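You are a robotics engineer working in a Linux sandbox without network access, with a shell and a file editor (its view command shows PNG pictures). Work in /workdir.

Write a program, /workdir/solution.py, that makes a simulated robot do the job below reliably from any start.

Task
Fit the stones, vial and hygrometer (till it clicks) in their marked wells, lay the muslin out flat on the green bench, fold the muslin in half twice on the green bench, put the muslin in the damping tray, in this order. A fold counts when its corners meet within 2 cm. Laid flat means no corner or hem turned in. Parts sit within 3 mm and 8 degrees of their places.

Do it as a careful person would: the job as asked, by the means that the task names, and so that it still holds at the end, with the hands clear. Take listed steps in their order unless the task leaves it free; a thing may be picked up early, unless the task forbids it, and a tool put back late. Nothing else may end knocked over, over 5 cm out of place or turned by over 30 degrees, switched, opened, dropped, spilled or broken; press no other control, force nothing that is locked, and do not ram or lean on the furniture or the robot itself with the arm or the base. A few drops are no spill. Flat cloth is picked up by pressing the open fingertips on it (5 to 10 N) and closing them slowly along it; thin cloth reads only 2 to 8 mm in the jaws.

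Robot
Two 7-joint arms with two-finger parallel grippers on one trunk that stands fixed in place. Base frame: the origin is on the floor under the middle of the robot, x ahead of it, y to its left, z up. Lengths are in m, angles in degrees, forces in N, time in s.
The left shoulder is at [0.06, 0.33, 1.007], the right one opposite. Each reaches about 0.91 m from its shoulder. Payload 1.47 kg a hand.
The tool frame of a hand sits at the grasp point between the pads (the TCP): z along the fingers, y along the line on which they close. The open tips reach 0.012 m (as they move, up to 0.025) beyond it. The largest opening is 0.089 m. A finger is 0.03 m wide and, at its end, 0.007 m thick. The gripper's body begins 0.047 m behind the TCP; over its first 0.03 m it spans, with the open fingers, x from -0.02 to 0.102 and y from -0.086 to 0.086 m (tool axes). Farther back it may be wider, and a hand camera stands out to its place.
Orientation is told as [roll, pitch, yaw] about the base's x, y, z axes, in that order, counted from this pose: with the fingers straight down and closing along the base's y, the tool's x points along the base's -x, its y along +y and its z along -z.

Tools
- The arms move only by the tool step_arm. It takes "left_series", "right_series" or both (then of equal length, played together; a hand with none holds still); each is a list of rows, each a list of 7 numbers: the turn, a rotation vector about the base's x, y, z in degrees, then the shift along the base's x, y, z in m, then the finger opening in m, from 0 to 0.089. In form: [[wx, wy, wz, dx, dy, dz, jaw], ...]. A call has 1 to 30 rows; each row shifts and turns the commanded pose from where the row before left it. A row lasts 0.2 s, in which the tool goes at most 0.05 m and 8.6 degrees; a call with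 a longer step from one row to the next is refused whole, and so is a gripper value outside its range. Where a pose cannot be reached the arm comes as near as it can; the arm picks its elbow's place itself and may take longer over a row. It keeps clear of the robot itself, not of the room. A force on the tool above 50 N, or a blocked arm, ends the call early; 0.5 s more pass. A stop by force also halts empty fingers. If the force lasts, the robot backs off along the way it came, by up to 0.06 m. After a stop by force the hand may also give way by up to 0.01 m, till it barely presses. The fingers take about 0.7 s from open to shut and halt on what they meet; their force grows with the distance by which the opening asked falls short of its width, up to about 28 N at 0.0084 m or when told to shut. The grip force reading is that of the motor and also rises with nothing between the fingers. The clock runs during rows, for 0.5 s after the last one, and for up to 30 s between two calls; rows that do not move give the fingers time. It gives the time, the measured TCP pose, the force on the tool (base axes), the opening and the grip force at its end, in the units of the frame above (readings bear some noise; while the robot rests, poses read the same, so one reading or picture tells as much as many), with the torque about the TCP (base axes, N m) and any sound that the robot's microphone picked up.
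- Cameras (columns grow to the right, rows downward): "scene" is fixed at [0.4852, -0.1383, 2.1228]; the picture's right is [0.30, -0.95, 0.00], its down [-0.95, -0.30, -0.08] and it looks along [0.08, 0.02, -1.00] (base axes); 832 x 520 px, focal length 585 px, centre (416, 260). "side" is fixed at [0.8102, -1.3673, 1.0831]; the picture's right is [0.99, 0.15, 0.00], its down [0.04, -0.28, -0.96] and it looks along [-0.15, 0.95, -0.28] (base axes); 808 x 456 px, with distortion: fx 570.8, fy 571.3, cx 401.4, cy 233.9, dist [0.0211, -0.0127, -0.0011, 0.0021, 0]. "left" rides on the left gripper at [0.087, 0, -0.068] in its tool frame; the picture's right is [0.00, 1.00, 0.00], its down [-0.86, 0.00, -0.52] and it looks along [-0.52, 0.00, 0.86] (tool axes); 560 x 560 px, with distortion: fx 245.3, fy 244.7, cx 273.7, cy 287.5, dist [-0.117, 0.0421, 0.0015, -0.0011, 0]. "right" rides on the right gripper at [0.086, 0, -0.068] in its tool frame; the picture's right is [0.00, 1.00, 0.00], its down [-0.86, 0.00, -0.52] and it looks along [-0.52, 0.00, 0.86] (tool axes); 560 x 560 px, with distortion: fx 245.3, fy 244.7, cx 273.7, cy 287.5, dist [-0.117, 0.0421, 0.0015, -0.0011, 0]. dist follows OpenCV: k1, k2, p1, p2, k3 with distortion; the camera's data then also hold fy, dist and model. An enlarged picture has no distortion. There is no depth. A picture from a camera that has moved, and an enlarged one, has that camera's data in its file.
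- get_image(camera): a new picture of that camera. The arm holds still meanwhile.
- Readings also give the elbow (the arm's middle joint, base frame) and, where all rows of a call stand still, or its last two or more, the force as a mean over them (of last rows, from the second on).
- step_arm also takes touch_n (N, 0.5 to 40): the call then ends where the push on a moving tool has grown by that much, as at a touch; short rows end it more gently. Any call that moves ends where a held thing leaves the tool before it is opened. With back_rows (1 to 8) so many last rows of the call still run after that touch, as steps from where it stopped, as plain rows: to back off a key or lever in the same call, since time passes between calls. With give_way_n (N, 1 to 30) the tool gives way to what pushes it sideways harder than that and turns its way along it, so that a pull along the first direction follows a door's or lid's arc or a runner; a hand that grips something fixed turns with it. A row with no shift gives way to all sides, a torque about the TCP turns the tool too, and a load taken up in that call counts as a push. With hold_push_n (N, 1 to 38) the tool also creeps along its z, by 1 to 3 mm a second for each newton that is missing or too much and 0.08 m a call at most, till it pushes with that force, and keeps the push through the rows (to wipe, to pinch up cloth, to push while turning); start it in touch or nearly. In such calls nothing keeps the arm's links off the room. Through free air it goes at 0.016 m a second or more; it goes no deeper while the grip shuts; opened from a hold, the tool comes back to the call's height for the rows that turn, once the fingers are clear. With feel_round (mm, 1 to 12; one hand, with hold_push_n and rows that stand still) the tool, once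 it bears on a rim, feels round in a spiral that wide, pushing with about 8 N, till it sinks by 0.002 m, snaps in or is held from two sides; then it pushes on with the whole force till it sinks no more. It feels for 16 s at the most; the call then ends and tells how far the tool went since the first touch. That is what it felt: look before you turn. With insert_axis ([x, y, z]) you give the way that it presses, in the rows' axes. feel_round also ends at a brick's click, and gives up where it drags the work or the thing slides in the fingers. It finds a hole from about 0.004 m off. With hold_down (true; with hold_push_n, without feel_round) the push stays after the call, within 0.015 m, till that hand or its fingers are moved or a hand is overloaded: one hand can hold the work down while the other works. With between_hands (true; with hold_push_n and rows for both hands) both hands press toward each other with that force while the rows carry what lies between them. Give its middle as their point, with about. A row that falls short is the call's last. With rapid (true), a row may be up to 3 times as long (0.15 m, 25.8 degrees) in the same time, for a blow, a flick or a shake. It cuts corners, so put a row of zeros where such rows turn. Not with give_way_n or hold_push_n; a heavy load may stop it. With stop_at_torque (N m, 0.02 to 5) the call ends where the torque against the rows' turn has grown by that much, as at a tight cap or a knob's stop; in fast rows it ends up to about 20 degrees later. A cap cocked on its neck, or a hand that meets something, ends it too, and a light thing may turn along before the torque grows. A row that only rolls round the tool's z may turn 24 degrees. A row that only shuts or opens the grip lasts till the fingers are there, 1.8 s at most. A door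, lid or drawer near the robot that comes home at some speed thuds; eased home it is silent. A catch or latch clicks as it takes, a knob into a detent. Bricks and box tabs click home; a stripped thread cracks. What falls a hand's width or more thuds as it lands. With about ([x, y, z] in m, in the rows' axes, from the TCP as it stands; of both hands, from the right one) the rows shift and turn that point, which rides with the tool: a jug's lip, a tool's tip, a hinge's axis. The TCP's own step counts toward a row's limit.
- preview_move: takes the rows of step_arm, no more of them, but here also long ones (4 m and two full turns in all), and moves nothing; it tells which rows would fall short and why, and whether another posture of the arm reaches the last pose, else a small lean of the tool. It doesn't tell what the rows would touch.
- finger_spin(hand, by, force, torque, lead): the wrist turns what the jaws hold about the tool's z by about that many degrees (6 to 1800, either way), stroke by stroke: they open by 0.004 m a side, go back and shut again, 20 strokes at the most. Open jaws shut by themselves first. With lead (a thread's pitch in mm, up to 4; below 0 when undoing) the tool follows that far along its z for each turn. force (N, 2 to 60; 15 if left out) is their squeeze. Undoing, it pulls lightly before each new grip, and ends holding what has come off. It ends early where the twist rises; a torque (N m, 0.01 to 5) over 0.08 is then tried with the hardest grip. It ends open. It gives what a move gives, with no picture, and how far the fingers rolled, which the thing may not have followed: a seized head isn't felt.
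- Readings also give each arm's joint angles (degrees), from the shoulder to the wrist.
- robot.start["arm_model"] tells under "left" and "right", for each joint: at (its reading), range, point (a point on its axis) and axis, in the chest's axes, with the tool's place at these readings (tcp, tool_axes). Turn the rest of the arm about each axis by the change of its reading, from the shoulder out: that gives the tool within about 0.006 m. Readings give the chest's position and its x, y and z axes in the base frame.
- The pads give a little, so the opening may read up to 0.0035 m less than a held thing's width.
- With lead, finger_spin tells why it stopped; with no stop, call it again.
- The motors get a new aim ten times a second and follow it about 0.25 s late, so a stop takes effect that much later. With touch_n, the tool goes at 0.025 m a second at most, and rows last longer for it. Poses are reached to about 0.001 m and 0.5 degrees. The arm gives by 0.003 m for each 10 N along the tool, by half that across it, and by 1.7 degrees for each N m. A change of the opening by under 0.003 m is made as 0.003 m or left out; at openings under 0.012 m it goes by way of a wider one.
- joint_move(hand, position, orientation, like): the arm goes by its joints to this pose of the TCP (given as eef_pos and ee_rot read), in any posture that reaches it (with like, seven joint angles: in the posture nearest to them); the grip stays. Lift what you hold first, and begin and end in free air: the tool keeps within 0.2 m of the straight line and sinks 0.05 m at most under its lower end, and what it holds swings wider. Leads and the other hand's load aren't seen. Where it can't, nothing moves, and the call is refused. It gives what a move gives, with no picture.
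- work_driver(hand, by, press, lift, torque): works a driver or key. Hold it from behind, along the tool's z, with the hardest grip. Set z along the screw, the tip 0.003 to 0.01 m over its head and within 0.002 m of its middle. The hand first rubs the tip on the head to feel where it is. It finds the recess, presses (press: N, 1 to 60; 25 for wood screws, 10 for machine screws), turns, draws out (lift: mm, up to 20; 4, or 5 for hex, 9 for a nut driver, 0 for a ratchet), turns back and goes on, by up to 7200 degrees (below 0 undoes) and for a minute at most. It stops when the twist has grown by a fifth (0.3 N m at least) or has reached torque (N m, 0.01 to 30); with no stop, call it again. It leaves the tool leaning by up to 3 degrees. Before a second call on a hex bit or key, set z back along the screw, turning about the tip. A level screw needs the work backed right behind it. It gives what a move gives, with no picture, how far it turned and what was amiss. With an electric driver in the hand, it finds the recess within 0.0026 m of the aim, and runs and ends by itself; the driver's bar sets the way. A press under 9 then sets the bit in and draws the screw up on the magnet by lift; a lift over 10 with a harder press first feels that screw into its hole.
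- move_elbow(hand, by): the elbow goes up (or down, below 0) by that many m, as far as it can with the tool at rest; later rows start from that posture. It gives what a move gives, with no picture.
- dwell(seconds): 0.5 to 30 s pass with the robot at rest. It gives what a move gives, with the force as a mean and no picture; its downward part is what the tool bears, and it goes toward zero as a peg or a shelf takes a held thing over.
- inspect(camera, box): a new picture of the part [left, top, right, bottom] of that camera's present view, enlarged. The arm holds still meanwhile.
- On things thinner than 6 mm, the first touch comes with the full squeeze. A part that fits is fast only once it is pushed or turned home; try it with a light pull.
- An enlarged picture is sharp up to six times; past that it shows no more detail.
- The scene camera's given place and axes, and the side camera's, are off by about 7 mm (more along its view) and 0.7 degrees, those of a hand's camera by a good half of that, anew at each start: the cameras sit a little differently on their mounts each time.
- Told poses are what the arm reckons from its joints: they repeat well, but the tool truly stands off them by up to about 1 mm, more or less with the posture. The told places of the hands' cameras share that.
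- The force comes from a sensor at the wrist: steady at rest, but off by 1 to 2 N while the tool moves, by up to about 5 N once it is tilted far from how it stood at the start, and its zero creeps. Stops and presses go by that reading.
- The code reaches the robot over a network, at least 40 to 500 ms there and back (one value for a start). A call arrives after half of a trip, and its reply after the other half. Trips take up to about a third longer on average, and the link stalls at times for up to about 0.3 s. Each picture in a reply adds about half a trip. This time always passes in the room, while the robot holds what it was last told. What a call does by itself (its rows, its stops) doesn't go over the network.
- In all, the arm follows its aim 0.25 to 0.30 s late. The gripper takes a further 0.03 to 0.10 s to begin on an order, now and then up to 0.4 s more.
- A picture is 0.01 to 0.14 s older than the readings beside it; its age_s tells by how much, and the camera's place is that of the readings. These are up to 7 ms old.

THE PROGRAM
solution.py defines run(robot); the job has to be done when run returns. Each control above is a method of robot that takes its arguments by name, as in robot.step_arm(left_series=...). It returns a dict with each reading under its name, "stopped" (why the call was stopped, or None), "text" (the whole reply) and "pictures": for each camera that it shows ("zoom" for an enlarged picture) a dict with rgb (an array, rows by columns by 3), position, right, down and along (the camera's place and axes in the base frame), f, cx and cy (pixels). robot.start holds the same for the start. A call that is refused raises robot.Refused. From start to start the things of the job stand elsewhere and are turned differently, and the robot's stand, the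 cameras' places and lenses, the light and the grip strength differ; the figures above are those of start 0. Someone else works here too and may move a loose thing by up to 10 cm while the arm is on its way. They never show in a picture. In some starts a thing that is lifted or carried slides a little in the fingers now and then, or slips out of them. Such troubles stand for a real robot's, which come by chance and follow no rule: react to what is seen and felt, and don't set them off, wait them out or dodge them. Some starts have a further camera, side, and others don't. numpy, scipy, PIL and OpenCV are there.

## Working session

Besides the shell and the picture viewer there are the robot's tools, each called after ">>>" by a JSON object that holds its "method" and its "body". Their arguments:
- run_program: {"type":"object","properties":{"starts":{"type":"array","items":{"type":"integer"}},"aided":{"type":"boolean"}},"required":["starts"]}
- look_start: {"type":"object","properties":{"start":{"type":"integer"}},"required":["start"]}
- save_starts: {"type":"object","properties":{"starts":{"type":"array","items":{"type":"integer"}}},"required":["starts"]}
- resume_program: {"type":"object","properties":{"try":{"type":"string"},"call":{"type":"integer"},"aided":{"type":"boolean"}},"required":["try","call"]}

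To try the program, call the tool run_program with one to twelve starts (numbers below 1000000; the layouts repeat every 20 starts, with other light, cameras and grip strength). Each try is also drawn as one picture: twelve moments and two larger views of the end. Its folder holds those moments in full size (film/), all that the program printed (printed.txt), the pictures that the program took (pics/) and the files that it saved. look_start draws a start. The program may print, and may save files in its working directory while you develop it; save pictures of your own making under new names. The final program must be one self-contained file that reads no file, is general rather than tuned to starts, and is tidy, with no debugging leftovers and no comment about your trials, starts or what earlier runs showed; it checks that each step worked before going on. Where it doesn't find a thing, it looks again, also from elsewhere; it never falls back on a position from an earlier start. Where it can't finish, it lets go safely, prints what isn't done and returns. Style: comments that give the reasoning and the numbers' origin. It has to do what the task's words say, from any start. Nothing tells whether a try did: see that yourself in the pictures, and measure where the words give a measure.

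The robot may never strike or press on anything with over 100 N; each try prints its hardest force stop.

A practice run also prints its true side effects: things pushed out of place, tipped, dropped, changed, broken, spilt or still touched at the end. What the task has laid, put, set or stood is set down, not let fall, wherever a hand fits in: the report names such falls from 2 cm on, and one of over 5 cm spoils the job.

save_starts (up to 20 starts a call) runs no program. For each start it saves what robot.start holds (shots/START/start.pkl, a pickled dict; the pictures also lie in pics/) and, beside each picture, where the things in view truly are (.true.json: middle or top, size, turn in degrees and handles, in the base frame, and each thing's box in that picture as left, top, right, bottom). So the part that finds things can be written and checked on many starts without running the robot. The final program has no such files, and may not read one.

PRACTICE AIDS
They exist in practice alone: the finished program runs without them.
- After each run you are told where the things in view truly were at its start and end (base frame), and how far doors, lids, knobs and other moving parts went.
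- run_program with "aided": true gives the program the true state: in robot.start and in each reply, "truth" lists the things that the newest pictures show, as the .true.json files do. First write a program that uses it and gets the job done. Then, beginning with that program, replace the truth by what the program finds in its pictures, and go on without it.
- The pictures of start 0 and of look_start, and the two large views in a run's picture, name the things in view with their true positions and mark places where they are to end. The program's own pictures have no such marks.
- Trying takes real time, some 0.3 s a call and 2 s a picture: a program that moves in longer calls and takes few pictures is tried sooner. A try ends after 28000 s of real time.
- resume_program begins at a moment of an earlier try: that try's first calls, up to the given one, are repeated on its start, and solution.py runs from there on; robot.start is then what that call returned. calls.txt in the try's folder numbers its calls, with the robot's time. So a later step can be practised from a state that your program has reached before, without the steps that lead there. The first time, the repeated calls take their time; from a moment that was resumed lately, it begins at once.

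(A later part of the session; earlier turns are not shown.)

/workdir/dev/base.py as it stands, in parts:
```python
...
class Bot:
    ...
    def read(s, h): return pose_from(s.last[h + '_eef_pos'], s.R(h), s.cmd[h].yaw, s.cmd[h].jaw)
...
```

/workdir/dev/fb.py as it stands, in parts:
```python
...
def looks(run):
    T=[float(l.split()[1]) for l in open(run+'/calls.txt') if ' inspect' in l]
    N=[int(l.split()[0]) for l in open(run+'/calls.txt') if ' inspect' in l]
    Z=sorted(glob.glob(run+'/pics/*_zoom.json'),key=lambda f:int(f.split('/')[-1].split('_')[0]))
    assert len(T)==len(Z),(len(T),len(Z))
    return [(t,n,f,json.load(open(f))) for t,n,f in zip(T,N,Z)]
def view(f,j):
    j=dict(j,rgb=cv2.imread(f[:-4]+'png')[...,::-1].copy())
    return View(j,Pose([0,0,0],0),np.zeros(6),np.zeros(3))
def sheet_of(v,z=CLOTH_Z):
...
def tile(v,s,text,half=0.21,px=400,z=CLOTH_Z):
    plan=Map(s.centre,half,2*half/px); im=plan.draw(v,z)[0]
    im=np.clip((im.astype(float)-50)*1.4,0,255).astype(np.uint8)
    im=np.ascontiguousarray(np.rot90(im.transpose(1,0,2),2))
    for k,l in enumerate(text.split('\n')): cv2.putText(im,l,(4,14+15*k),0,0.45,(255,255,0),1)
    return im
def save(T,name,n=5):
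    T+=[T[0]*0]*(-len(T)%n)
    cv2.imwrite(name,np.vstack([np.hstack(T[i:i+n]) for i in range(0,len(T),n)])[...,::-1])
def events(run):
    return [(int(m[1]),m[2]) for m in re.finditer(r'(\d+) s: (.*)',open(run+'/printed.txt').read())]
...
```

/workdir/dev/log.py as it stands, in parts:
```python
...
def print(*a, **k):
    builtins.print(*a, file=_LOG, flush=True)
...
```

View /workdir/v/f4.png

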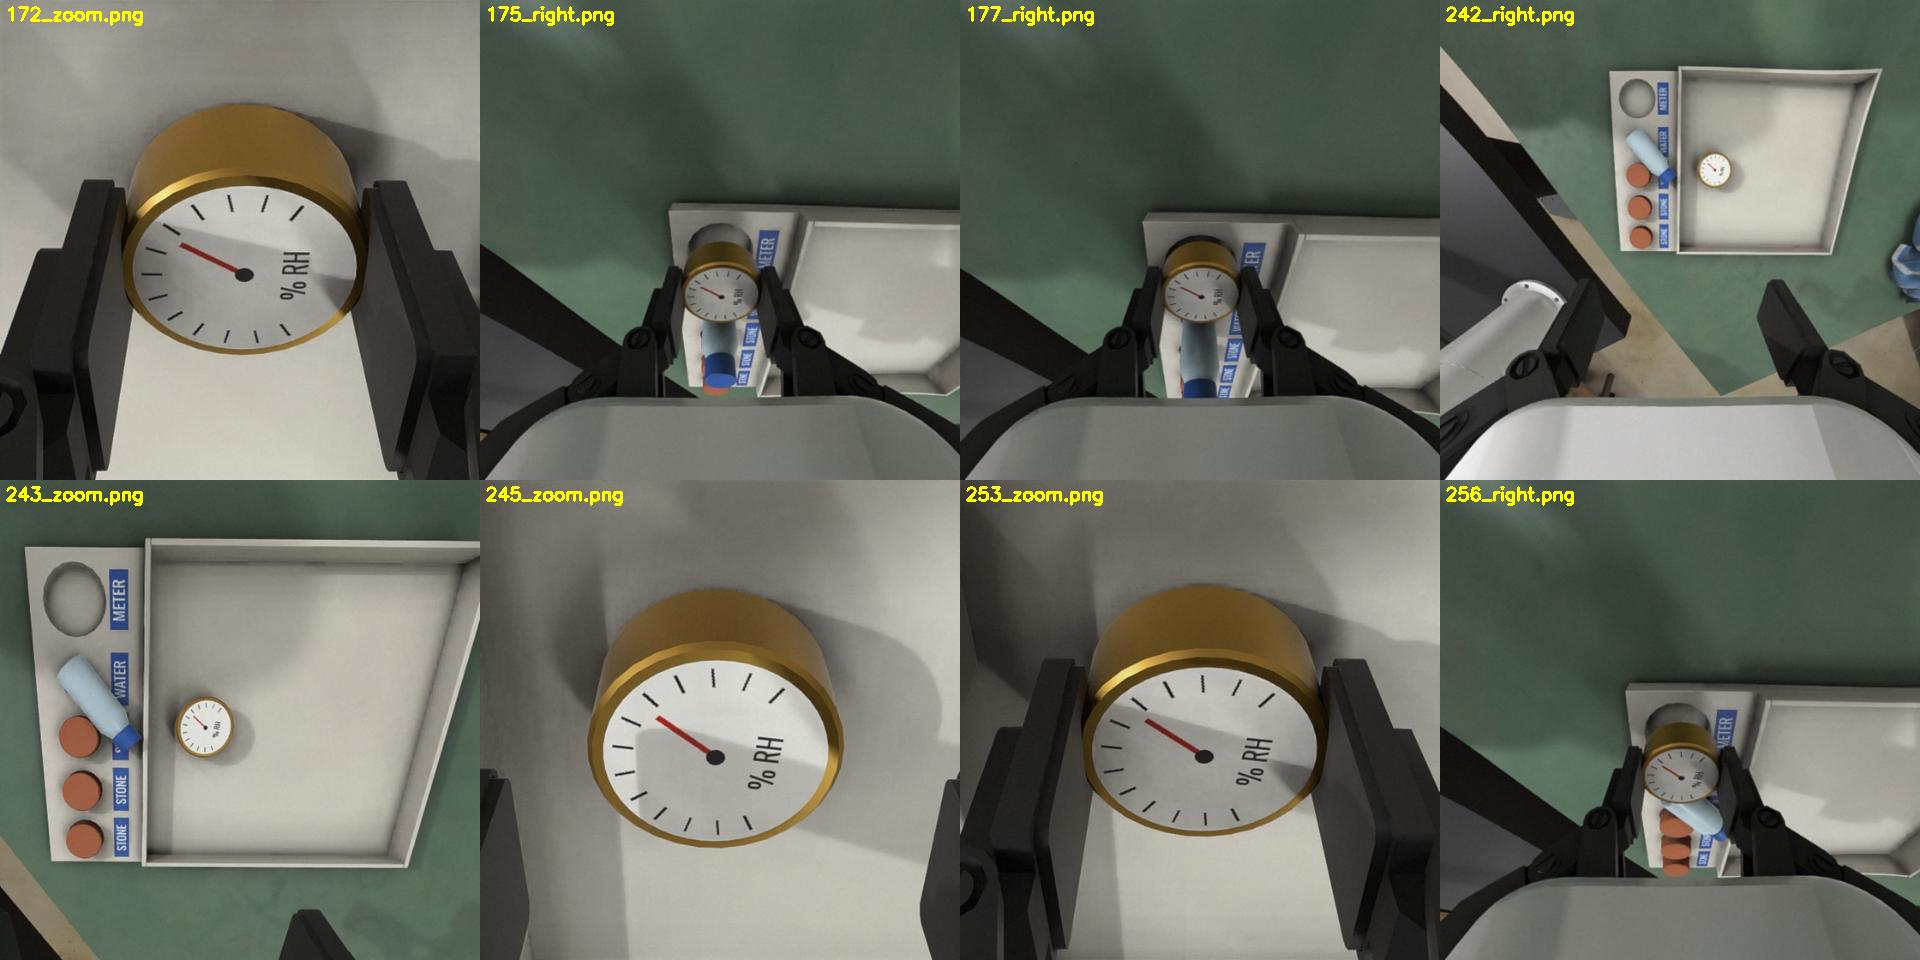

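```bash
cd /workdir; diff <(grep -v '#DEV$' runs/055_start364/solution.py | grep -v '^ *$') <(grep -v '^ *$' final_B.py) | cut -c1-170 | grep -v '^---' | head -150; grep -n "class Watch" -A25 dev/report.py
```

```text
1,6c1,5
< import pickle, builtins
< _LOG = open('log.txt', 'w')
< def print(*a, **k):
<     builtins.print(*a, file=_LOG, flush=True)
< def keep(name, obj):
<     pickle.dump(obj, open(name + '.pkl', 'wb'))
> """Fits the stones, the vial and the hygrometer in their wells, lays the muslin out flat, folds it
> twice and puts it in the damping tray.
> Everything is found with the two hand cameras. Each step is checked by sight or touch, and is done
> again if it has not worked. Lengths are in m, angles in degrees and forces in N, all in the base frame.
> """
39,40d37
< def other(hand):
<     return 'left' if hand == 'right' else 'right'
461c458
<             found.append((fit.x[:2], np.percentile(abs(fit.fun), 80) + max(abs(fit.x[2]) - 0.001, 0), fit.x[2]))
>             found.append((fit.x[:2], np.percentile(abs(fit.fun), 80) + max(abs(fit.x[2]) - 0.001, 0)))
573c570
<                     for xy, misfit, bias in part.sightings(view, tray.centre, 0.3, floor):
>                     for xy, misfit in part.sightings(view, tray.centre, 0.3, floor):
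586c583
<         return next((s[0] for s in seen if s[1] < 0.004 and length(s[0] - xy) < limit), None)
>         return next((at for at, misfit in seen if misfit < 0.004 and length(at - xy) < limit), None)
890,891c887,889
<     def arrange(self, pinches):
<         """Chooses the yaws. Returns whether the hands reach and keep clear of the tray and each other."""
>     def arrange(self, pinches, passing=0.12):
>         """Chooses the yaws. Returns whether the hands reach and keep clear of the tray and each other.
>         Seen from above, the two arms' lines have to stay `passing` apart."""
905c903
<         if abs(turn) > 105 or apart(*(np.array([SHOULDER[p.hand][:2], p.pleat]) for p in pinches)) < 0.12:
>         if abs(turn) > 105 or apart(*(np.array([SHOULDER[p.hand][:2], p.pleat]) for p in pinches)) < passing:
992c990
< PATIENCE = 5400                 # seconds, after which the muslin is given up
> PATIENCE = 3000                 # seconds, after which the muslin is given up
1014a1013
>         self.quartered = 0
1222c1221,1222
<         """A folded muslin opens only if it is lifted by a true corner; these lie toward `tail`."""
>         """A folded muslin opens only if it is lifted by a true corner; these lie toward `tail`.
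>         One that is still open is laid anew, which brings it back into easy reach."""
1225c1225
<         if sheet.open < 0.6:
>         if sheet.open < 0.8 or not self.lay_by_hem(sheet, mends=0):
1297c1297,1298
<         """Pinches the middles of the side hems. Returns the length that will hang, or None."""
>         """Pinches the ends of the long middle line. That gives the narrower strip, across which the
>         second fold's ridge reaches. Returns the length that will hang, or None."""
1298a1300,1301
>         if length(far - near) > length(left - right):
>             left, right = far, near
1300c1303
<         # The far half ends on top, and the second fold draws it out by 4 mm against the other.
>         # The half that ends on top is made 4 mm shorter, for the second fold draws it out that far.
1304,1305c1307,1308
<         if self.handler.arrange(pinches) and self.handler.pinch(pinches, sheet):
<             return length(far - near) / 2
>         if self.handler.arrange(pinches, passing=0.06) and self.handler.pinch(pinches, sheet):
>             return SIDES[0] / 2
1323c1326
<         if not handler.pinch([first], strip, (0.0017, TWO_LAYERS[1]), half=0.12, lift=0.018):
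>         if not handler.pinch([first], strip, (0.0015, TWO_LAYERS[1]), half=0.12, lift=0.018):
1334c1337
<     def halved(self, sheet, size, shrunk=0.01, grown=0.016):
>     def halved(self, sheet, size, shrunk=0.01, uneven=0.013):
1338,1339c1341,1342
<         excess = sheet.size.T - np.sort(size)
<         return -shrunk < excess.min() and max(excess.max(), sheet.gaps.max(), 2 * sheet.dent) < grown
>         excess = sheet.size.T - size
>         return -shrunk < excess.min() and max(excess.max() - 0.003, sheet.gaps.max(), 2 * sheet.dent) < uneven
1353,1354d1355
<         near, right, far, left = middles_of(sheet)
<         depth, width = SIDES if length(left - right) > length(far - near) else SIDES[::-1]
1357c1358
<         if strip is None or not self.halved(strip, [depth / 2, width]):
>         if strip is None or not self.halved(strip, SIDES / [2, 1]):
1360,1361c1361,1362
<         # Here the outer layers are already 1 cm short for going round the inner ones, so less is allowed.
<         return packet if packet is not None and self.halved(packet, SIDES / 2, grown=0.013) else None
>         # The outer layers are 8 mm short for going round the inner ones, so less is allowed here.
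>         return packet if packet is not None and self.halved(packet, SIDES / 2, uneven=0.01) else None
1430a1432,1434
> def tell(arms, news, sheet=None):
>     size = '' if sheet is None else ' ({:.0f} x {:.0f} mm)'.format(*1000 * sheet.size.mean(1))
>     print(f"{arms.reply['time']:5.0f} s: {news}{size}")
1432a1437
>     arms = place.arms
1436a1442,1443
>         tell(arms, 'the parts sit in their wells')
>         done = 1
1441d1447
<             done = 1
1442a1449
>             tell(arms, 'the muslin lies flat', sheet)
1445,1448c1452,1458
<             done = 3
<             if packet is not None and folder.stow(packet):
<                 break
<             # A fold that has not come out true, or has not stayed so, is made anew from the flat muslin.
>             if packet is not None:
>                 tell(arms, 'it is folded twice', packet)
>                 done = 3
>                 if folder.stow(packet):
>                     tell(arms, 'it lies in the tray')
>                     break
>             tell(arms, 'a fold is not true, so the muslin is laid out again')
1451c1461,1462
<     except (Failed, robot.Refused) as reason:
>     except Exception as reason:
>         # Whatever has gone wrong, the hands still have to let go and come clear.
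1453,1501c1464
<     withdraw(place.arms)
< PLANS, NOTES = [], []
< def note(*a):
<     NOTES.append(''.join(a))
< def report(handler, v, sheet, z=None):
<     T = [t for t in handler.eyes.truth or [] if t['name'] == 'muslin']; t = T[0] if T else {}
<     tag = ' '.join(NOTES); NOTES.clear(); z = z or CLOTH_Z
<     plan = Map(sheet.centre, 0.24, 0.001); im = plan.draw(v, z)[0]
<     C = np.array(t.get('own_corners', np.zeros((0, 3))))
<     for p in C: cv2.circle(im, tuple(map(int, plan.cells(v.cast(p, z)))), 3, (0, 0, 255), -1)
<     im = np.ascontiguousarray(im[::-1])
<     for c in sheet.corners:
<         if c.score > 0.1:
<             u = plan.cells(c.p).astype(int); cv2.putText(im, '%.1f' % c.score, (int(u[0]) - 12, int(480 - u[1]) - 6), 0, 0.6, (255, 0, 0), 2)
<     cv2.putText(im, '%s a%.2f' % (tag, sheet.open), (5, 26), 0, 0.9, (255, 255, 0), 2)
<     PLANS.append(cv2.resize(im, (375, 375), interpolation=cv2.INTER_AREA))
<     S = PLANS + [PLANS[0] * 0] * (-len(PLANS) % 4)
<     cv2.imwrite('plans.png', np.vstack([np.hstack(S[i:i + 4]) for i in range(0, len(S), 4)])[..., ::-1])
<     mm = lambda a: (np.asarray(a) * 1e3).round().astype(int).tolist()
<     order = np.argsort((np.arctan2(*(sheet.frame - sheet.centre).T[::-1]) + np.pi))
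<     pairs = mm(sorted(length(a - b) for a, b in itertools.combinations(C, 2))) if len(C) else ''
<     print('LOOK', len(PLANS), tag, 't%.0f' % handler.arms.reply['time'], 'a%.2f' % sheet.open, t.get('lies_open'), 'size', mm(sheet.size.ravel()), 'gaps', mm(sheet.gaps
<     pic = dict(v.picture); pic.pop('rgb')
<     keep('look%d' % len(PLANS), dict(view=v.__dict__ | dict(tool=v.tool.__dict__, picture=pic), truth=t, outline=sheet.outline, tag=tag))
< LAYOUTS = np.array([[0.473, -0.455], [0.417, -0.452], [0.374, -0.443], [0.383, -0.423], [0.398, -0.531], [0.411, -0.387], [0.469, -0.233], [0.39, -0.42], [0.374, -0.465
< def layout(place): return int(np.argmin(length(LAYOUTS - place.tray.centre)))
< def true_tip(handler, corner, seen):
<     T = [t for t in handler.eyes.truth or [] if t['name'] == 'muslin' and 'own_corners' in t]
<     if not T: return ''
<     C = np.array(T[0]['own_corners']); q = C[np.argmin(length(C[:, :2] - corner))]
<     return 'true z%.0f in%.0f err %s' % (1e3 * (q[2] - 0.73), 1e3 * (q[:2] - corner) @ unit(C[:, :2].mean(0) - corner), (1e3 * (seen - q[:2])).round())
< RIDGES = []
< class Watch:
<     def __init__(self, handler, strip):
<         self.handler, self.strip = handler, strip
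<         self.C0 = self.corners(handler.eyes.truth)
<         near, right, far, left = middles_of(strip); self.across = left_of(unit(far - near))
<     def corners(self, truth):
36:class Watch:
37-    def __init__(self, handler, strip):
38-        self.handler, self.strip = handler, strip
39-        self.C0 = self.corners(handler.eyes.truth)
40-        near, right, far, left = middles_of(strip); self.across = left_of(unit(far - near))
41-    def corners(self, truth):
42-        T = [t for t in truth or [] if t['name'] == 'muslin' and 'own_corners' in t]
43-        return np.array(T[0]['own_corners']) if T else None
44-    def __call__(self, tag, pinch):
45-        eyes, arms = self.handler.eyes, self.handler.arms
46-        v = eyes.zoom('left', at_height(pinch.middle, 0.75), 0.06); C = self.corners(eyes.truth); drawn = ''
47-        if C is not None and self.C0 is not None:
48-            order = np.lexsort((self.C0[:, 2], self.C0[:, 1] < self.strip.centre[1]))
49-            drawn = (1e3 * ((C - self.C0)[:, :2] @ self.across * -np.sign((self.C0[:, :2] - self.strip.centre) @ self.across))[order]).round().astype(int).tolist()
50-        print('DRAWN', tag, drawn, arms.width('left'), arms.width('right'))
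51-        im = cv2.resize(v.rgb, (250, 250), interpolation=cv2.INTER_AREA); cv2.putText(im, tag, (3, 20), 0, 0.7, (255, 255, 0), 2); RIDGES.append(im)
52-        cv2.imwrite('ridge.png', np.hstack(RIDGES)[..., ::-1])
```

```bash
cd /workdir; for s in 365 366 367 369 370 372 375; do grep -A14 'fold2' runs/055_start$s/printed.txt | grep -E 'shift|widths|excess' | head -5 | cut -c1-110 | tr '\n' '|'; echo; done; sed -n 170,233p src/a_arms.py; python - <<'E'
import re,glob
for s,(a,b) in {'400':(469,489),'406':(925,946),'408':(480,506),'405':(1790,1814),'409':(843,896),'410':(1371,1433),'402':(485,534),'403':(675,740),'407':(574,630),'411':(917,961)}.items():
    L=[l.split() for l in open(f'/workdir/runs/057_start{s}/calls.txt')]
    print(s,' '.join('%s%.1f'%({'step_arm':'','inspect':'I'}.get(l[3],l[3]),float(l[1])-float(p[1])) for p,l in zip(L,L[1:]) if a+0.9<float(l[1])<b+1))
E
```

```text
    def play(self, paths, **options):
        """One row for each pose of the paths. Returns why the robot stopped early, or None."""
        for first in range(0, len(next(iter(paths.values()))), 30):
            series = {}
            for hand, path in paths.items():
                rows = series[hand + '_series'] = []
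                for pose in path[first:first + 30]:
                    before, self.cmd[hand] = self.cmd[hand], pose
                    turn = Rotation.from_matrix(pose.axes @ before.axes.T).as_rotvec(degrees=True)
                    rows.append([float(v) for v in (*turn, *(pose.p - before.p), np.clip(pose.jaw, 0, OPEN))])
            self.reply = self.robot.step_arm(**series, **options)
            self.heard += self.reply['text']
            extra = [l for l in self.reply['text'].split('\n') if not l.startswith(('time', 'left_', 'right_', 'chest', 'stopped')) and 'joints allow' not in l]  #DEV
            if extra: print('   TEXT', extra)  #DEV
            stopped = self.reply['stopped']
            open('joints.txt', 'a').write('%.1f %s\n' % (self.reply['time'], '  |  '.join('%s y%.0f l%s %s' % (self.cmd[h].p.round(2), self.cmd[h].yaw, self.cmd[h].lean.round(), np.round(self.reply[h + '_joint angles']).astype(int).tolist()) for h in HANDS)))  #DEV
            push = options.get('hold_push_n', 0)
            lag = max(length(self.pose(hand).p - self.cmd[hand].p) for hand in paths)
            if not stopped and not push and lag > 0.008: print('   lag', self.reply['time'], [(self.pose(h).p - self.cmd[h].p).round(3).tolist() for h in paths])  #DEV
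            if not stopped and not push and lag > 0.03:
                stopped = 'the arm fell short'
            if stopped or push:
                for hand in paths:
                    # A pushing tool has crept along its axis, and gives by 0.3 mm a newton.
                    reached = self.pose(hand)
                    self.cmd[hand] = reached.but(p=reached.p + 0.0003 * push * (not stopped) * reached.axes[:, 2])
            if stopped:
                if 'touch_n' not in options or 'force on the tool changed' not in stopped: print('   STOP', self.reply['time'], stopped)  #DEV
                return stopped
        return None

    def go(self, goals, step=0.045, turn=8.0, rest=0, **options):
        """Moves the hands together through their goals (a pose or a list of poses each)."""
        goals = {h: g if isinstance(g, list) else [g] for h, g in goals.items()}
        paths = {h: [self.cmd[h]] for h in goals}
        for k in range(max(map(len, goals.values()))):
            legs = {h: (paths[h][-1], g[min(k, len(g) - 1)]) for h, g in goals.items()}
            rows = max(max(length(b.p - a.p) / step, (abs(b.yaw - a.yaw) + length(b.lean - a.lean)) / turn, 1)
                       for a, b in legs.values())
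            rows = int(np.ceil(rows - 1e-9))
            for h, (a, b) in legs.items():
                paths[h] += [a.mix(b, (i + 1) / rows) for i in range(rows)]
        return self.play({h: path[1:] + [path[-1]] * rest for h, path in paths.items()}, **options)

    def unwind(self, hand):
        """While the upper arm stands upright, joints 1 and 3 can drift against each other toward their
        stops, and a wrist that was straight can come out bent the other way. This turns them back;
        it needs free air round the hand."""
        pose, joints = self.pose(hand), self.reply[hand + '_joint angles']
        if (abs(joints[2]) > 50 or joints[5] < 0) and pose.z > 0.95:
            print('   unwind', hand, self.reply[hand + '_joint angles'])  #DEV
            try:
                self.reply = self.robot.joint_move(hand=hand, position=pose.p.tolist(),
                                                   orientation=list(self.reply[hand + '_ee_rot']),
                                                   like=[azimuth(hand, pose.p), 0, 0, 110, 0, 75, 0])
            except self.robot.Refused:
                print('   REFUSED')  #DEV
                return
            self.cmd[hand] = self.pose(hand)

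    def point(self, hand, in_tool):
        """Where a point that rides with the tool is now."""
        return self.pose(hand).p + self.axes(hand) @ in_tool

400 3.1 I0.1 1.5 1.7 4.5 0.8 1.7 2.4 1.5 2.4 I0.2
406 3.3 I0.2 2.1 1.6 4.4 0.9 1.9 2.5 1.6 2.5 I0.3
408 3.3 I0.1 1.4 1.7 8.1 1.4 1.8 3.4 1.5 3.3 I0.1
405 4.2 I0.4 1.8 1.8 3.8 1.2 1.9 3.5 1.6 2.9 I0.3
409 3.0 I0.1 1.5 1.5 4.6 0.9 3.2 1.2 1.9 18.1 0.8 1.7 1.9 8.0 1.4 2.6 I0.1
410 2.9 I0.2 1.7 1.7 4.5 0.9 4.4 2.1 2.1 27.2 1.1 1.8 2.0 3.6 1.5 3.2 I0.2
402 3.3 I0.3 1.7 1.8 3.6 0.9 3.6 1.4 2.0 8.0 1.1 7.1 1.6 4.2 2.1 1.5 4.6 I0.3
403 3.4 I0.2 1.8 1.9 9.0 1.5 3.3 1.4 2.0 18.9 1.0 7.0 1.9 4.2 2.0 1.4 4.1 I0.2
407 3.3 I0.3 1.8 1.9 8.1 1.1 3.6 1.5 2.1 7.9 1.1 7.0 2.5 4.8 2.1 1.6 4.5 I0.4
411 2.9 I0.0 1.6 1.5 3.5 0.9 4.2 1.4 1.9 4.5 0.8 6.8 1.7 5.0 1.9 1.3 4.1 I0.1
```

```bash
cd /workdir; cat > dev/fb5.py <<'E'
exec(open('dev/fb.py').read().split("if __name__")[0])
T=[]
for run in sorted(glob.glob('runs/057*')):
    A=looks(run); L=[l for l in A if l[3]['position'][2]>1.18 and abs(l[3]['f']-360)<30]; E=events(run)
    C=[l.split() for l in open(run+'/calls.txt')]
    for (t0,a),(t1,b) in zip(E,E[1:]):
        if 'flat' not in a: continue
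        S=[l for l in L if t0+5<l[0]<t1+1]
        if len(S)<2: continue
        s=sheet_of(view(*S[1][2:]))
        print(run[-3:],int(S[1][0]),'OK ' if 'twice' in b else 'BAD' if s.open<.37 else 'MISS',' '.join('%s%.1f'%({'step_arm':'','inspect':'I'}.get(l[3],l[3]),float(l[1])-float(p[1])) for p,l in zip(C,C[1:]) if S[0][0]+0.5<float(l[1])<S[1][0]+0.5))
        v=view(*S[0][2:]); T.append(tile(v,sheet_of(v),'%s %d %s'%(run[-3:],S[1][0],'OK ' if 'twice' in b else 'BAD' if s.open<.37 else 'MISS'),half=0.2,px=380)[90:290])
save(T,'v/f5.png',5)
E
python dev/fb5.py; for s in 365 366 367 369 370 372 375; do echo $s $(grep -B9 -A1 'DRAWN shut' runs/055_start$s/log.txt | grep -E 'shift|widths|DRAWN' | cut -c1-70 | tr '\n' '|'); python - <<E
L=[l.split() for l in open('runs/055_start$s/calls.txt')]
k=[i for i in range(len(L)-6) if [l[3][0] for l in L[i:i+6]]==list('isissi')]
for i in k: print('    ',' '.join('%s%.1f'%({'step_arm':'','inspect':'I'}.get(l[3],l[3]),float(l[1])-float(p[1])) for p,l in zip(L[i-9:i+12],L[i-8:i+12])))
E
done
```

```text
400 489 MISS 3.1 I0.1 1.5 1.7 4.5 0.8 1.7 2.4 1.5 2.4 I0.2
400 1234 BAD 3.8 I0.1 1.3 1.8 8.9 2.1 4.0 1.5 1.9 27.0 0.8 6.9 1.8 4.8 1.8 1.4 4.2 I0.1
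400 1726 OK  3.2 I0.1 1.7 1.6 4.9 1.0 3.4 1.2 2.6 26.8 0.8 6.9 1.8 4.0 1.8 2.2 4.8 I0.1
401 557 BAD 3.0 I0.1 1.4 1.8 4.4 0.8 3.4 1.3 1.8 27.7 0.8 6.7 1.4 4.1 1.8 1.3 4.2 I0.1
401 2236 MISS 3.0 I0.1 1.5 1.2 9.1 1.4 3.2 1.4 1.9 27.4 0.9 1.4 1.8 3.5 1.5 2.9 I0.0
402 534 BAD 3.3 I0.3 1.7 1.8 3.6 0.9 3.6 1.4 2.0 8.0 1.1 7.1 1.6 4.2 2.1 1.5 4.6 I0.3
402 2022 BAD 3.2 I0.3 1.7 2.1 7.9 1.2 4.2 1.4 2.0 14.2 1.0 6.8 1.6 4.5 1.9 2.3 5.0 I0.3
403 740 BAD 3.4 I0.2 1.8 1.9 9.0 1.5 3.3 1.4 2.0 18.9 1.0 7.0 1.9 4.2 2.0 1.4 4.1 I0.2
403 1598 OK  3.4 I0.3 1.6 1.9 9.0 1.5 3.3 1.4 2.1 31.8 1.0 6.9 2.0 4.1 2.0 1.6 4.1 I0.3
403 2191 OK  3.4 I0.2 1.7 1.9 8.9 1.5 3.6 1.5 1.9 27.0 1.0 7.0 2.0 4.2 2.0 1.8 4.9 I0.3
404 677 BAD 3.3 I0.3 1.8 1.8 8.7 1.0 3.8 1.5 2.2 13.3 1.2 7.0 2.3 4.2 2.1 2.3 6.8 joint_move3.7 joint_move5.3 I0.3
404 1616 BAD 3.1 I0.4 1.6 1.9 9.0 1.8 3.9 1.5 2.1 3.6 1.1 7.6 2.1 4.2 2.2 1.9 6.7 joint_move3.7 joint_move3.3 I0.4
405 1400 MISS 3.5 I0.3 1.9 1.7 9.1 1.6 3.6 1.5 2.1 3.2 1.1 1.9 2.2 7.4 1.7 3.1 I0.3
405 1814 MISS 4.2 I0.4 1.8 1.8 3.8 1.2 1.9 3.5 1.6 2.9 I0.3
406 946 MISS 3.3 I0.2 2.1 1.6 4.4 0.9 1.9 2.5 1.6 2.5 I0.3
407 630 OK  3.3 I0.3 1.8 1.9 8.1 1.1 3.6 1.5 2.1 7.9 1.1 7.0 2.5 4.8 2.1 1.6 4.5 I0.4
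407 2947 OK  3.5 I0.3 1.9 1.9 4.6 1.1 3.6 1.5 2.0 8.5 1.2 6.9 2.1 4.2 2.1 1.5 4.3 I0.3
408 506 MISS 3.3 I0.1 1.4 1.7 8.1 1.4 1.8 3.4 1.5 3.3 I0.1
408 1635 OK  3.2 I0.2 1.6 1.7 4.9 0.9 3.4 1.3 1.9 22.3 0.8 6.7 1.5 4.3 1.9 1.4 4.1 I0.2
409 896 MISS 3.0 I0.1 1.5 1.5 4.6 0.9 3.2 1.2 1.9 18.1 0.8 1.7 1.9 8.0 1.4 2.6 I0.1
409 2690 OK  3.2 I0.0 1.5 1.7 3.8 0.9 3.0 1.2 2.0 8.2 0.8 6.8 2.0 3.9 1.8 2.0 4.1 I0.0
410 554 BAD 3.0 I0.2 1.6 1.8 4.7 0.9 4.4 1.5 1.9 28.0 0.9 7.0 1.7 4.3 2.0 1.4 4.2 I0.2
410 1433 MISS 2.9 I0.2 1.7 1.7 4.5 0.9 4.4 2.1 2.1 27.2 1.1 1.8 2.0 3.6 1.5 3.2 I0.2
410 2211 BAD 2.9 I0.3 1.6 1.8 8.9 1.5 4.5 1.3 1.9 12.5 1.1 6.7 2.0 4.3 1.9 2.4 4.3 I0.2
411 961 OK  2.9 I0.0 1.6 1.5 3.5 0.9 4.2 1.4 1.9 4.5 0.8 6.8 1.7 5.0 1.9 1.3 4.1 I0.1
365 widths [0.0031] [[0.434, 0.099]] [180]|DRAWN placed [3, 4, 1, 1] 0.0595 0.0031|DRAWN drawn [23, 25, 20, 21] 0.0273 0.0031| widths [0.0039] [[0.52, 0.099]] [180]|DRAWN shut [35, 41, 32, 31] 0.0039 0.0031|
     3.4 I0.2 1.6 1.9 8.1 1.1 3.5 1.4 I0.2 2.0 I0.1 17.5 1.0 I0.1 6.9 1.5 4.9 2.0 2.1 4.1
366 widths [0.002, 0.0024] [[0.573, 0.293], [0.601, -0.02]] [94, 94]| shift right [0. 0.] 0.84| widths [0.0024] [[0.451, 0.143]] [181]|DRAWN placed [4, 5, 1, 1] 0.0596 0.0024|DRAWN drawn [25, 26, 20, 21] 0.0276 0.0024| widths [0.0032] [[0.538, 0.144]] [181]|DRAWN shut [32, 36, 37, 37] 0.0032 0.0024|
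     3.1 I0.1 1.8 1.5 8.6 1.4 3.2 1.2 I0.1 1.9 I0.1 3.5 0.8 I0.1 6.8 2.2 4.0 1.9 1.3 4.0
367 shift right [-1. 0.] 0.97| widths [0.0025] [[0.43, 0.099]] [180]|DRAWN placed [5, 5, 1, 1] 0.0601 0.0025|DRAWN drawn [27, 28, 22, 21] 0.0276 0.0025| widths [0.0037] [[0.518, 0.098]] [180]|DRAWN shut [39, 40, 32, 29] 0.0037 0.0025|
     3.2 I0.1 1.4 1.8 4.8 0.9 3.4 1.2 I0.1 1.8 I0.1 3.0 0.9 I0.0 6.8 1.4 4.0 1.9 1.2 4.2
369 shift right [-2. 0.] 0.93| widths [0.0025] [[0.432, 0.145]] [180]|DRAWN placed [5, 5, 1, 2] 0.06 0.0025|DRAWN drawn [27, 27, 21, 21] 0.0276 0.0025| widths [0.0036] [[0.52, 0.145]] [180]|DRAWN shut [33, 34, 38, 36] 0.0036 0.0025|
     3.5 I0.2 1.8 1.7 4.6 1.1 4.1 1.3 I0.3 2.1 I0.3 3.3 1.0 I0.3 7.1 1.8 4.0 2.0 1.6 4.3
370 widths [0.002, 0.002] [[0.603, 0.137], [0.605, -0.173]] [90, 90]| shift right [-1. 0.] 0.97| widths [0.0025] [[0.432, 0.038]] [180]|DRAWN placed [4, 4, 4, 4] 0.0595 0.0025|DRAWN drawn [26, 28, 27, 26] 0.0275 0.0025| widths [0.0035] [[0.519, 0.037]] [180]|DRAWN shut [30, 34, 40, 39] 0.0035 0.0025|
     3.0 I0.1 1.5 1.7 8.8 1.4 3.7 1.2 I0.1 1.9 I0.1 12.4 0.9 I0.1 7.4 1.5 3.8 1.9 1.4 5.1
372 widths [0.002, 0.002] [[0.516, 0.248], [0.52, -0.063]] [91, 91]| shift right [-1. 0.] 0.87| widths [0.0023] [[0.433, 0.085]] [180]|DRAWN placed [2, 3, 2, 3] 0.06 0.0023|DRAWN drawn [26, 27, 24, 24] 0.0281 0.0023| widths [0.0032] [[0.52, 0.084]] [180]|DRAWN shut [34, 36, 38, 38] 0.0032 0.0023|
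     3.2 I0.1 1.5 1.7 8.8 1.4 3.4 1.3 I0.1 2.0 I0.1 3.1 0.9 I0.1 6.7 1.5 4.1 1.9 1.3 4.1
375 shift right [0. 0.] 0.94| widths [0.0023] [[0.433, 0.114]] [179]|DRAWN placed [4, 4, 1, 2] 0.0601 0.0023|DRAWN drawn [26, 27, 20, 21] 0.0277 0.0023| widths [0.0031] [[0.52, 0.113]] [179]|DRAWN shut [36, 39, 34, 36] 0.0031 0.0023|
     3.4 I0.1 1.3 1.7 8.9 1.3 3.2 1.3 I0.1 2.0 I0.1 13.1 0.9 I0.1 6.8 1.4 4.2 1.9 1.4 4.2
```

View /workdir/v/f5.png

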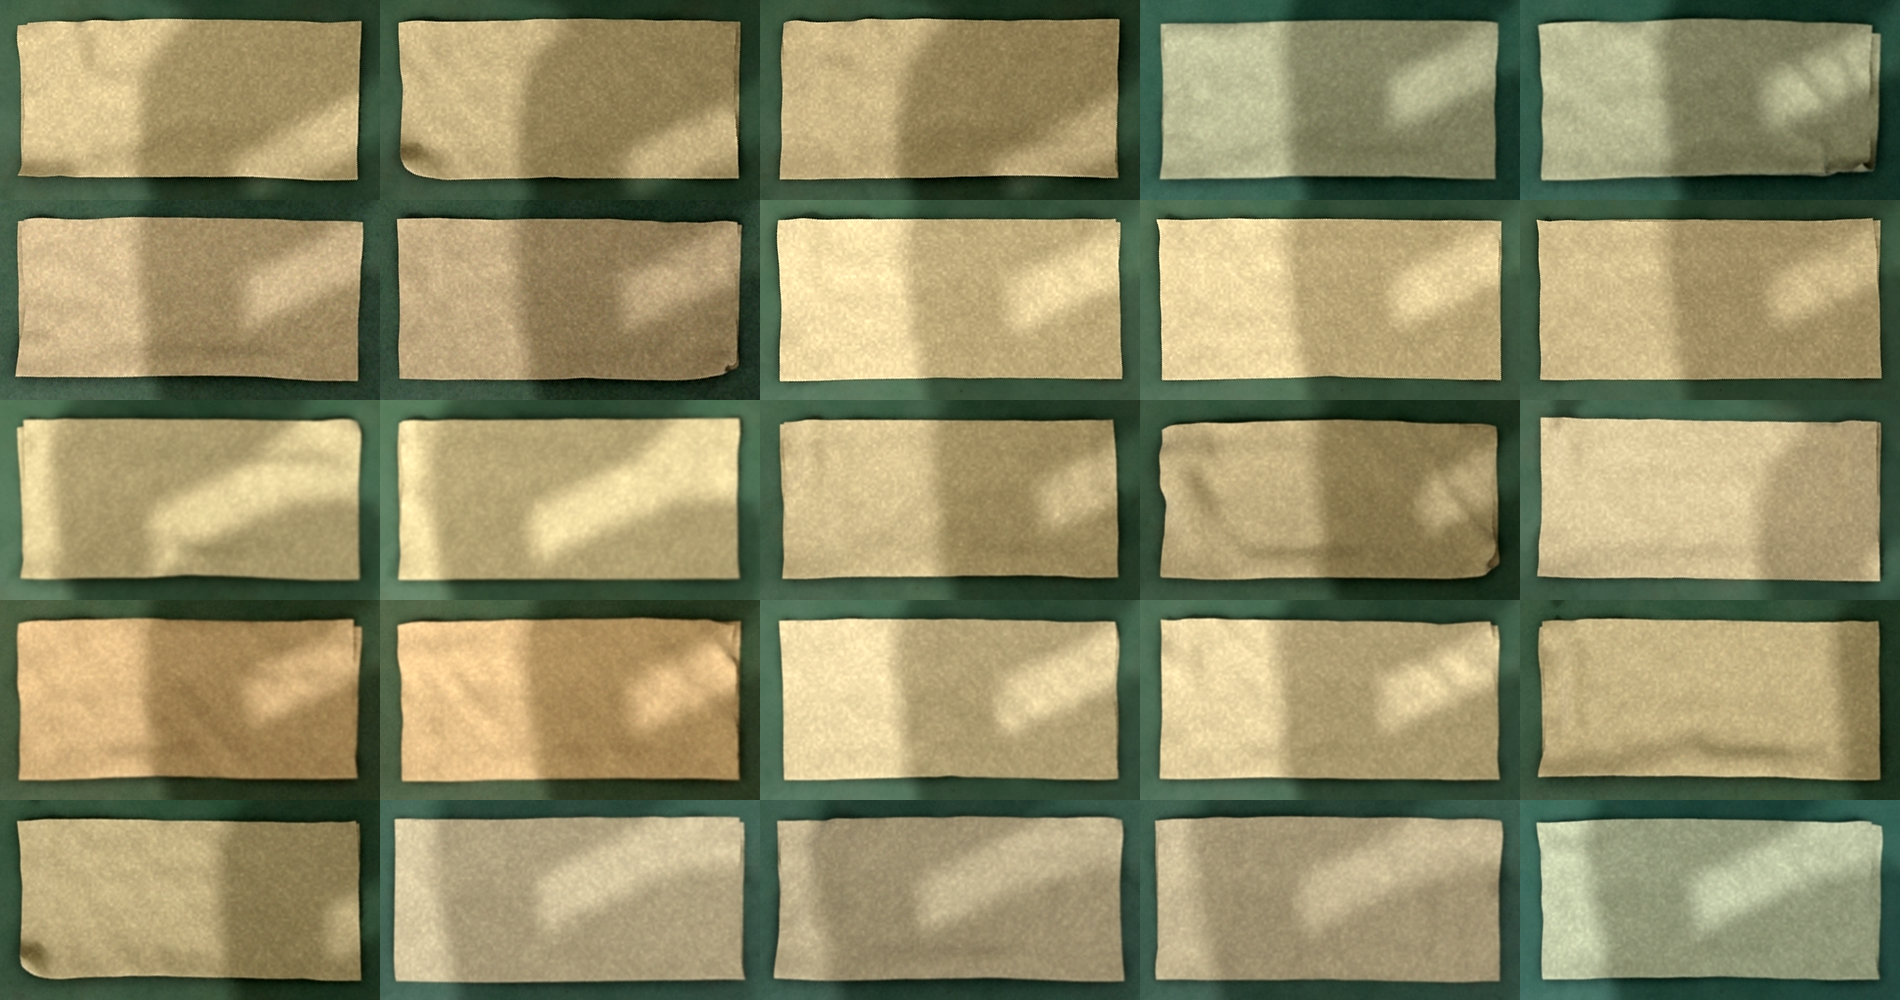

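```bash
cd /workdir; cat > dev/fb6.py <<'E'
exec(open('dev/fb.py').read().split("if __name__")[0])
T=[]
for a in sys.argv[1:]:
    s,t0,t1=a.split(':'); run='runs/057_start'+s
    for l in looks(run):
        if l[3]['position'][2]>1.18 and abs(l[3]['f']-360)<30 and int(t0)<l[0]<int(t1):
            v=view(l[2],l[3])
            try: sh=sheet_of(v)
            except Exception: continue
            T.append(tile(v,sh,'%s %d %.2f\ns%.0f g%.0f d%.0f k%.0f'%(s,l[0],sh.open,sh.shortfall*1e3,sh.gaps.max()*1e3,sh.dent*1e3,sh.skews.max()),half=0.22,px=165))
    T+=[T[0]*0]*(-len(T)%12)
save(T,'v/f6.png',12)
E
python dev/fb6.py 404:1600:3100 406:1340:3100 409:890:2610
```

```text
(no output)
```

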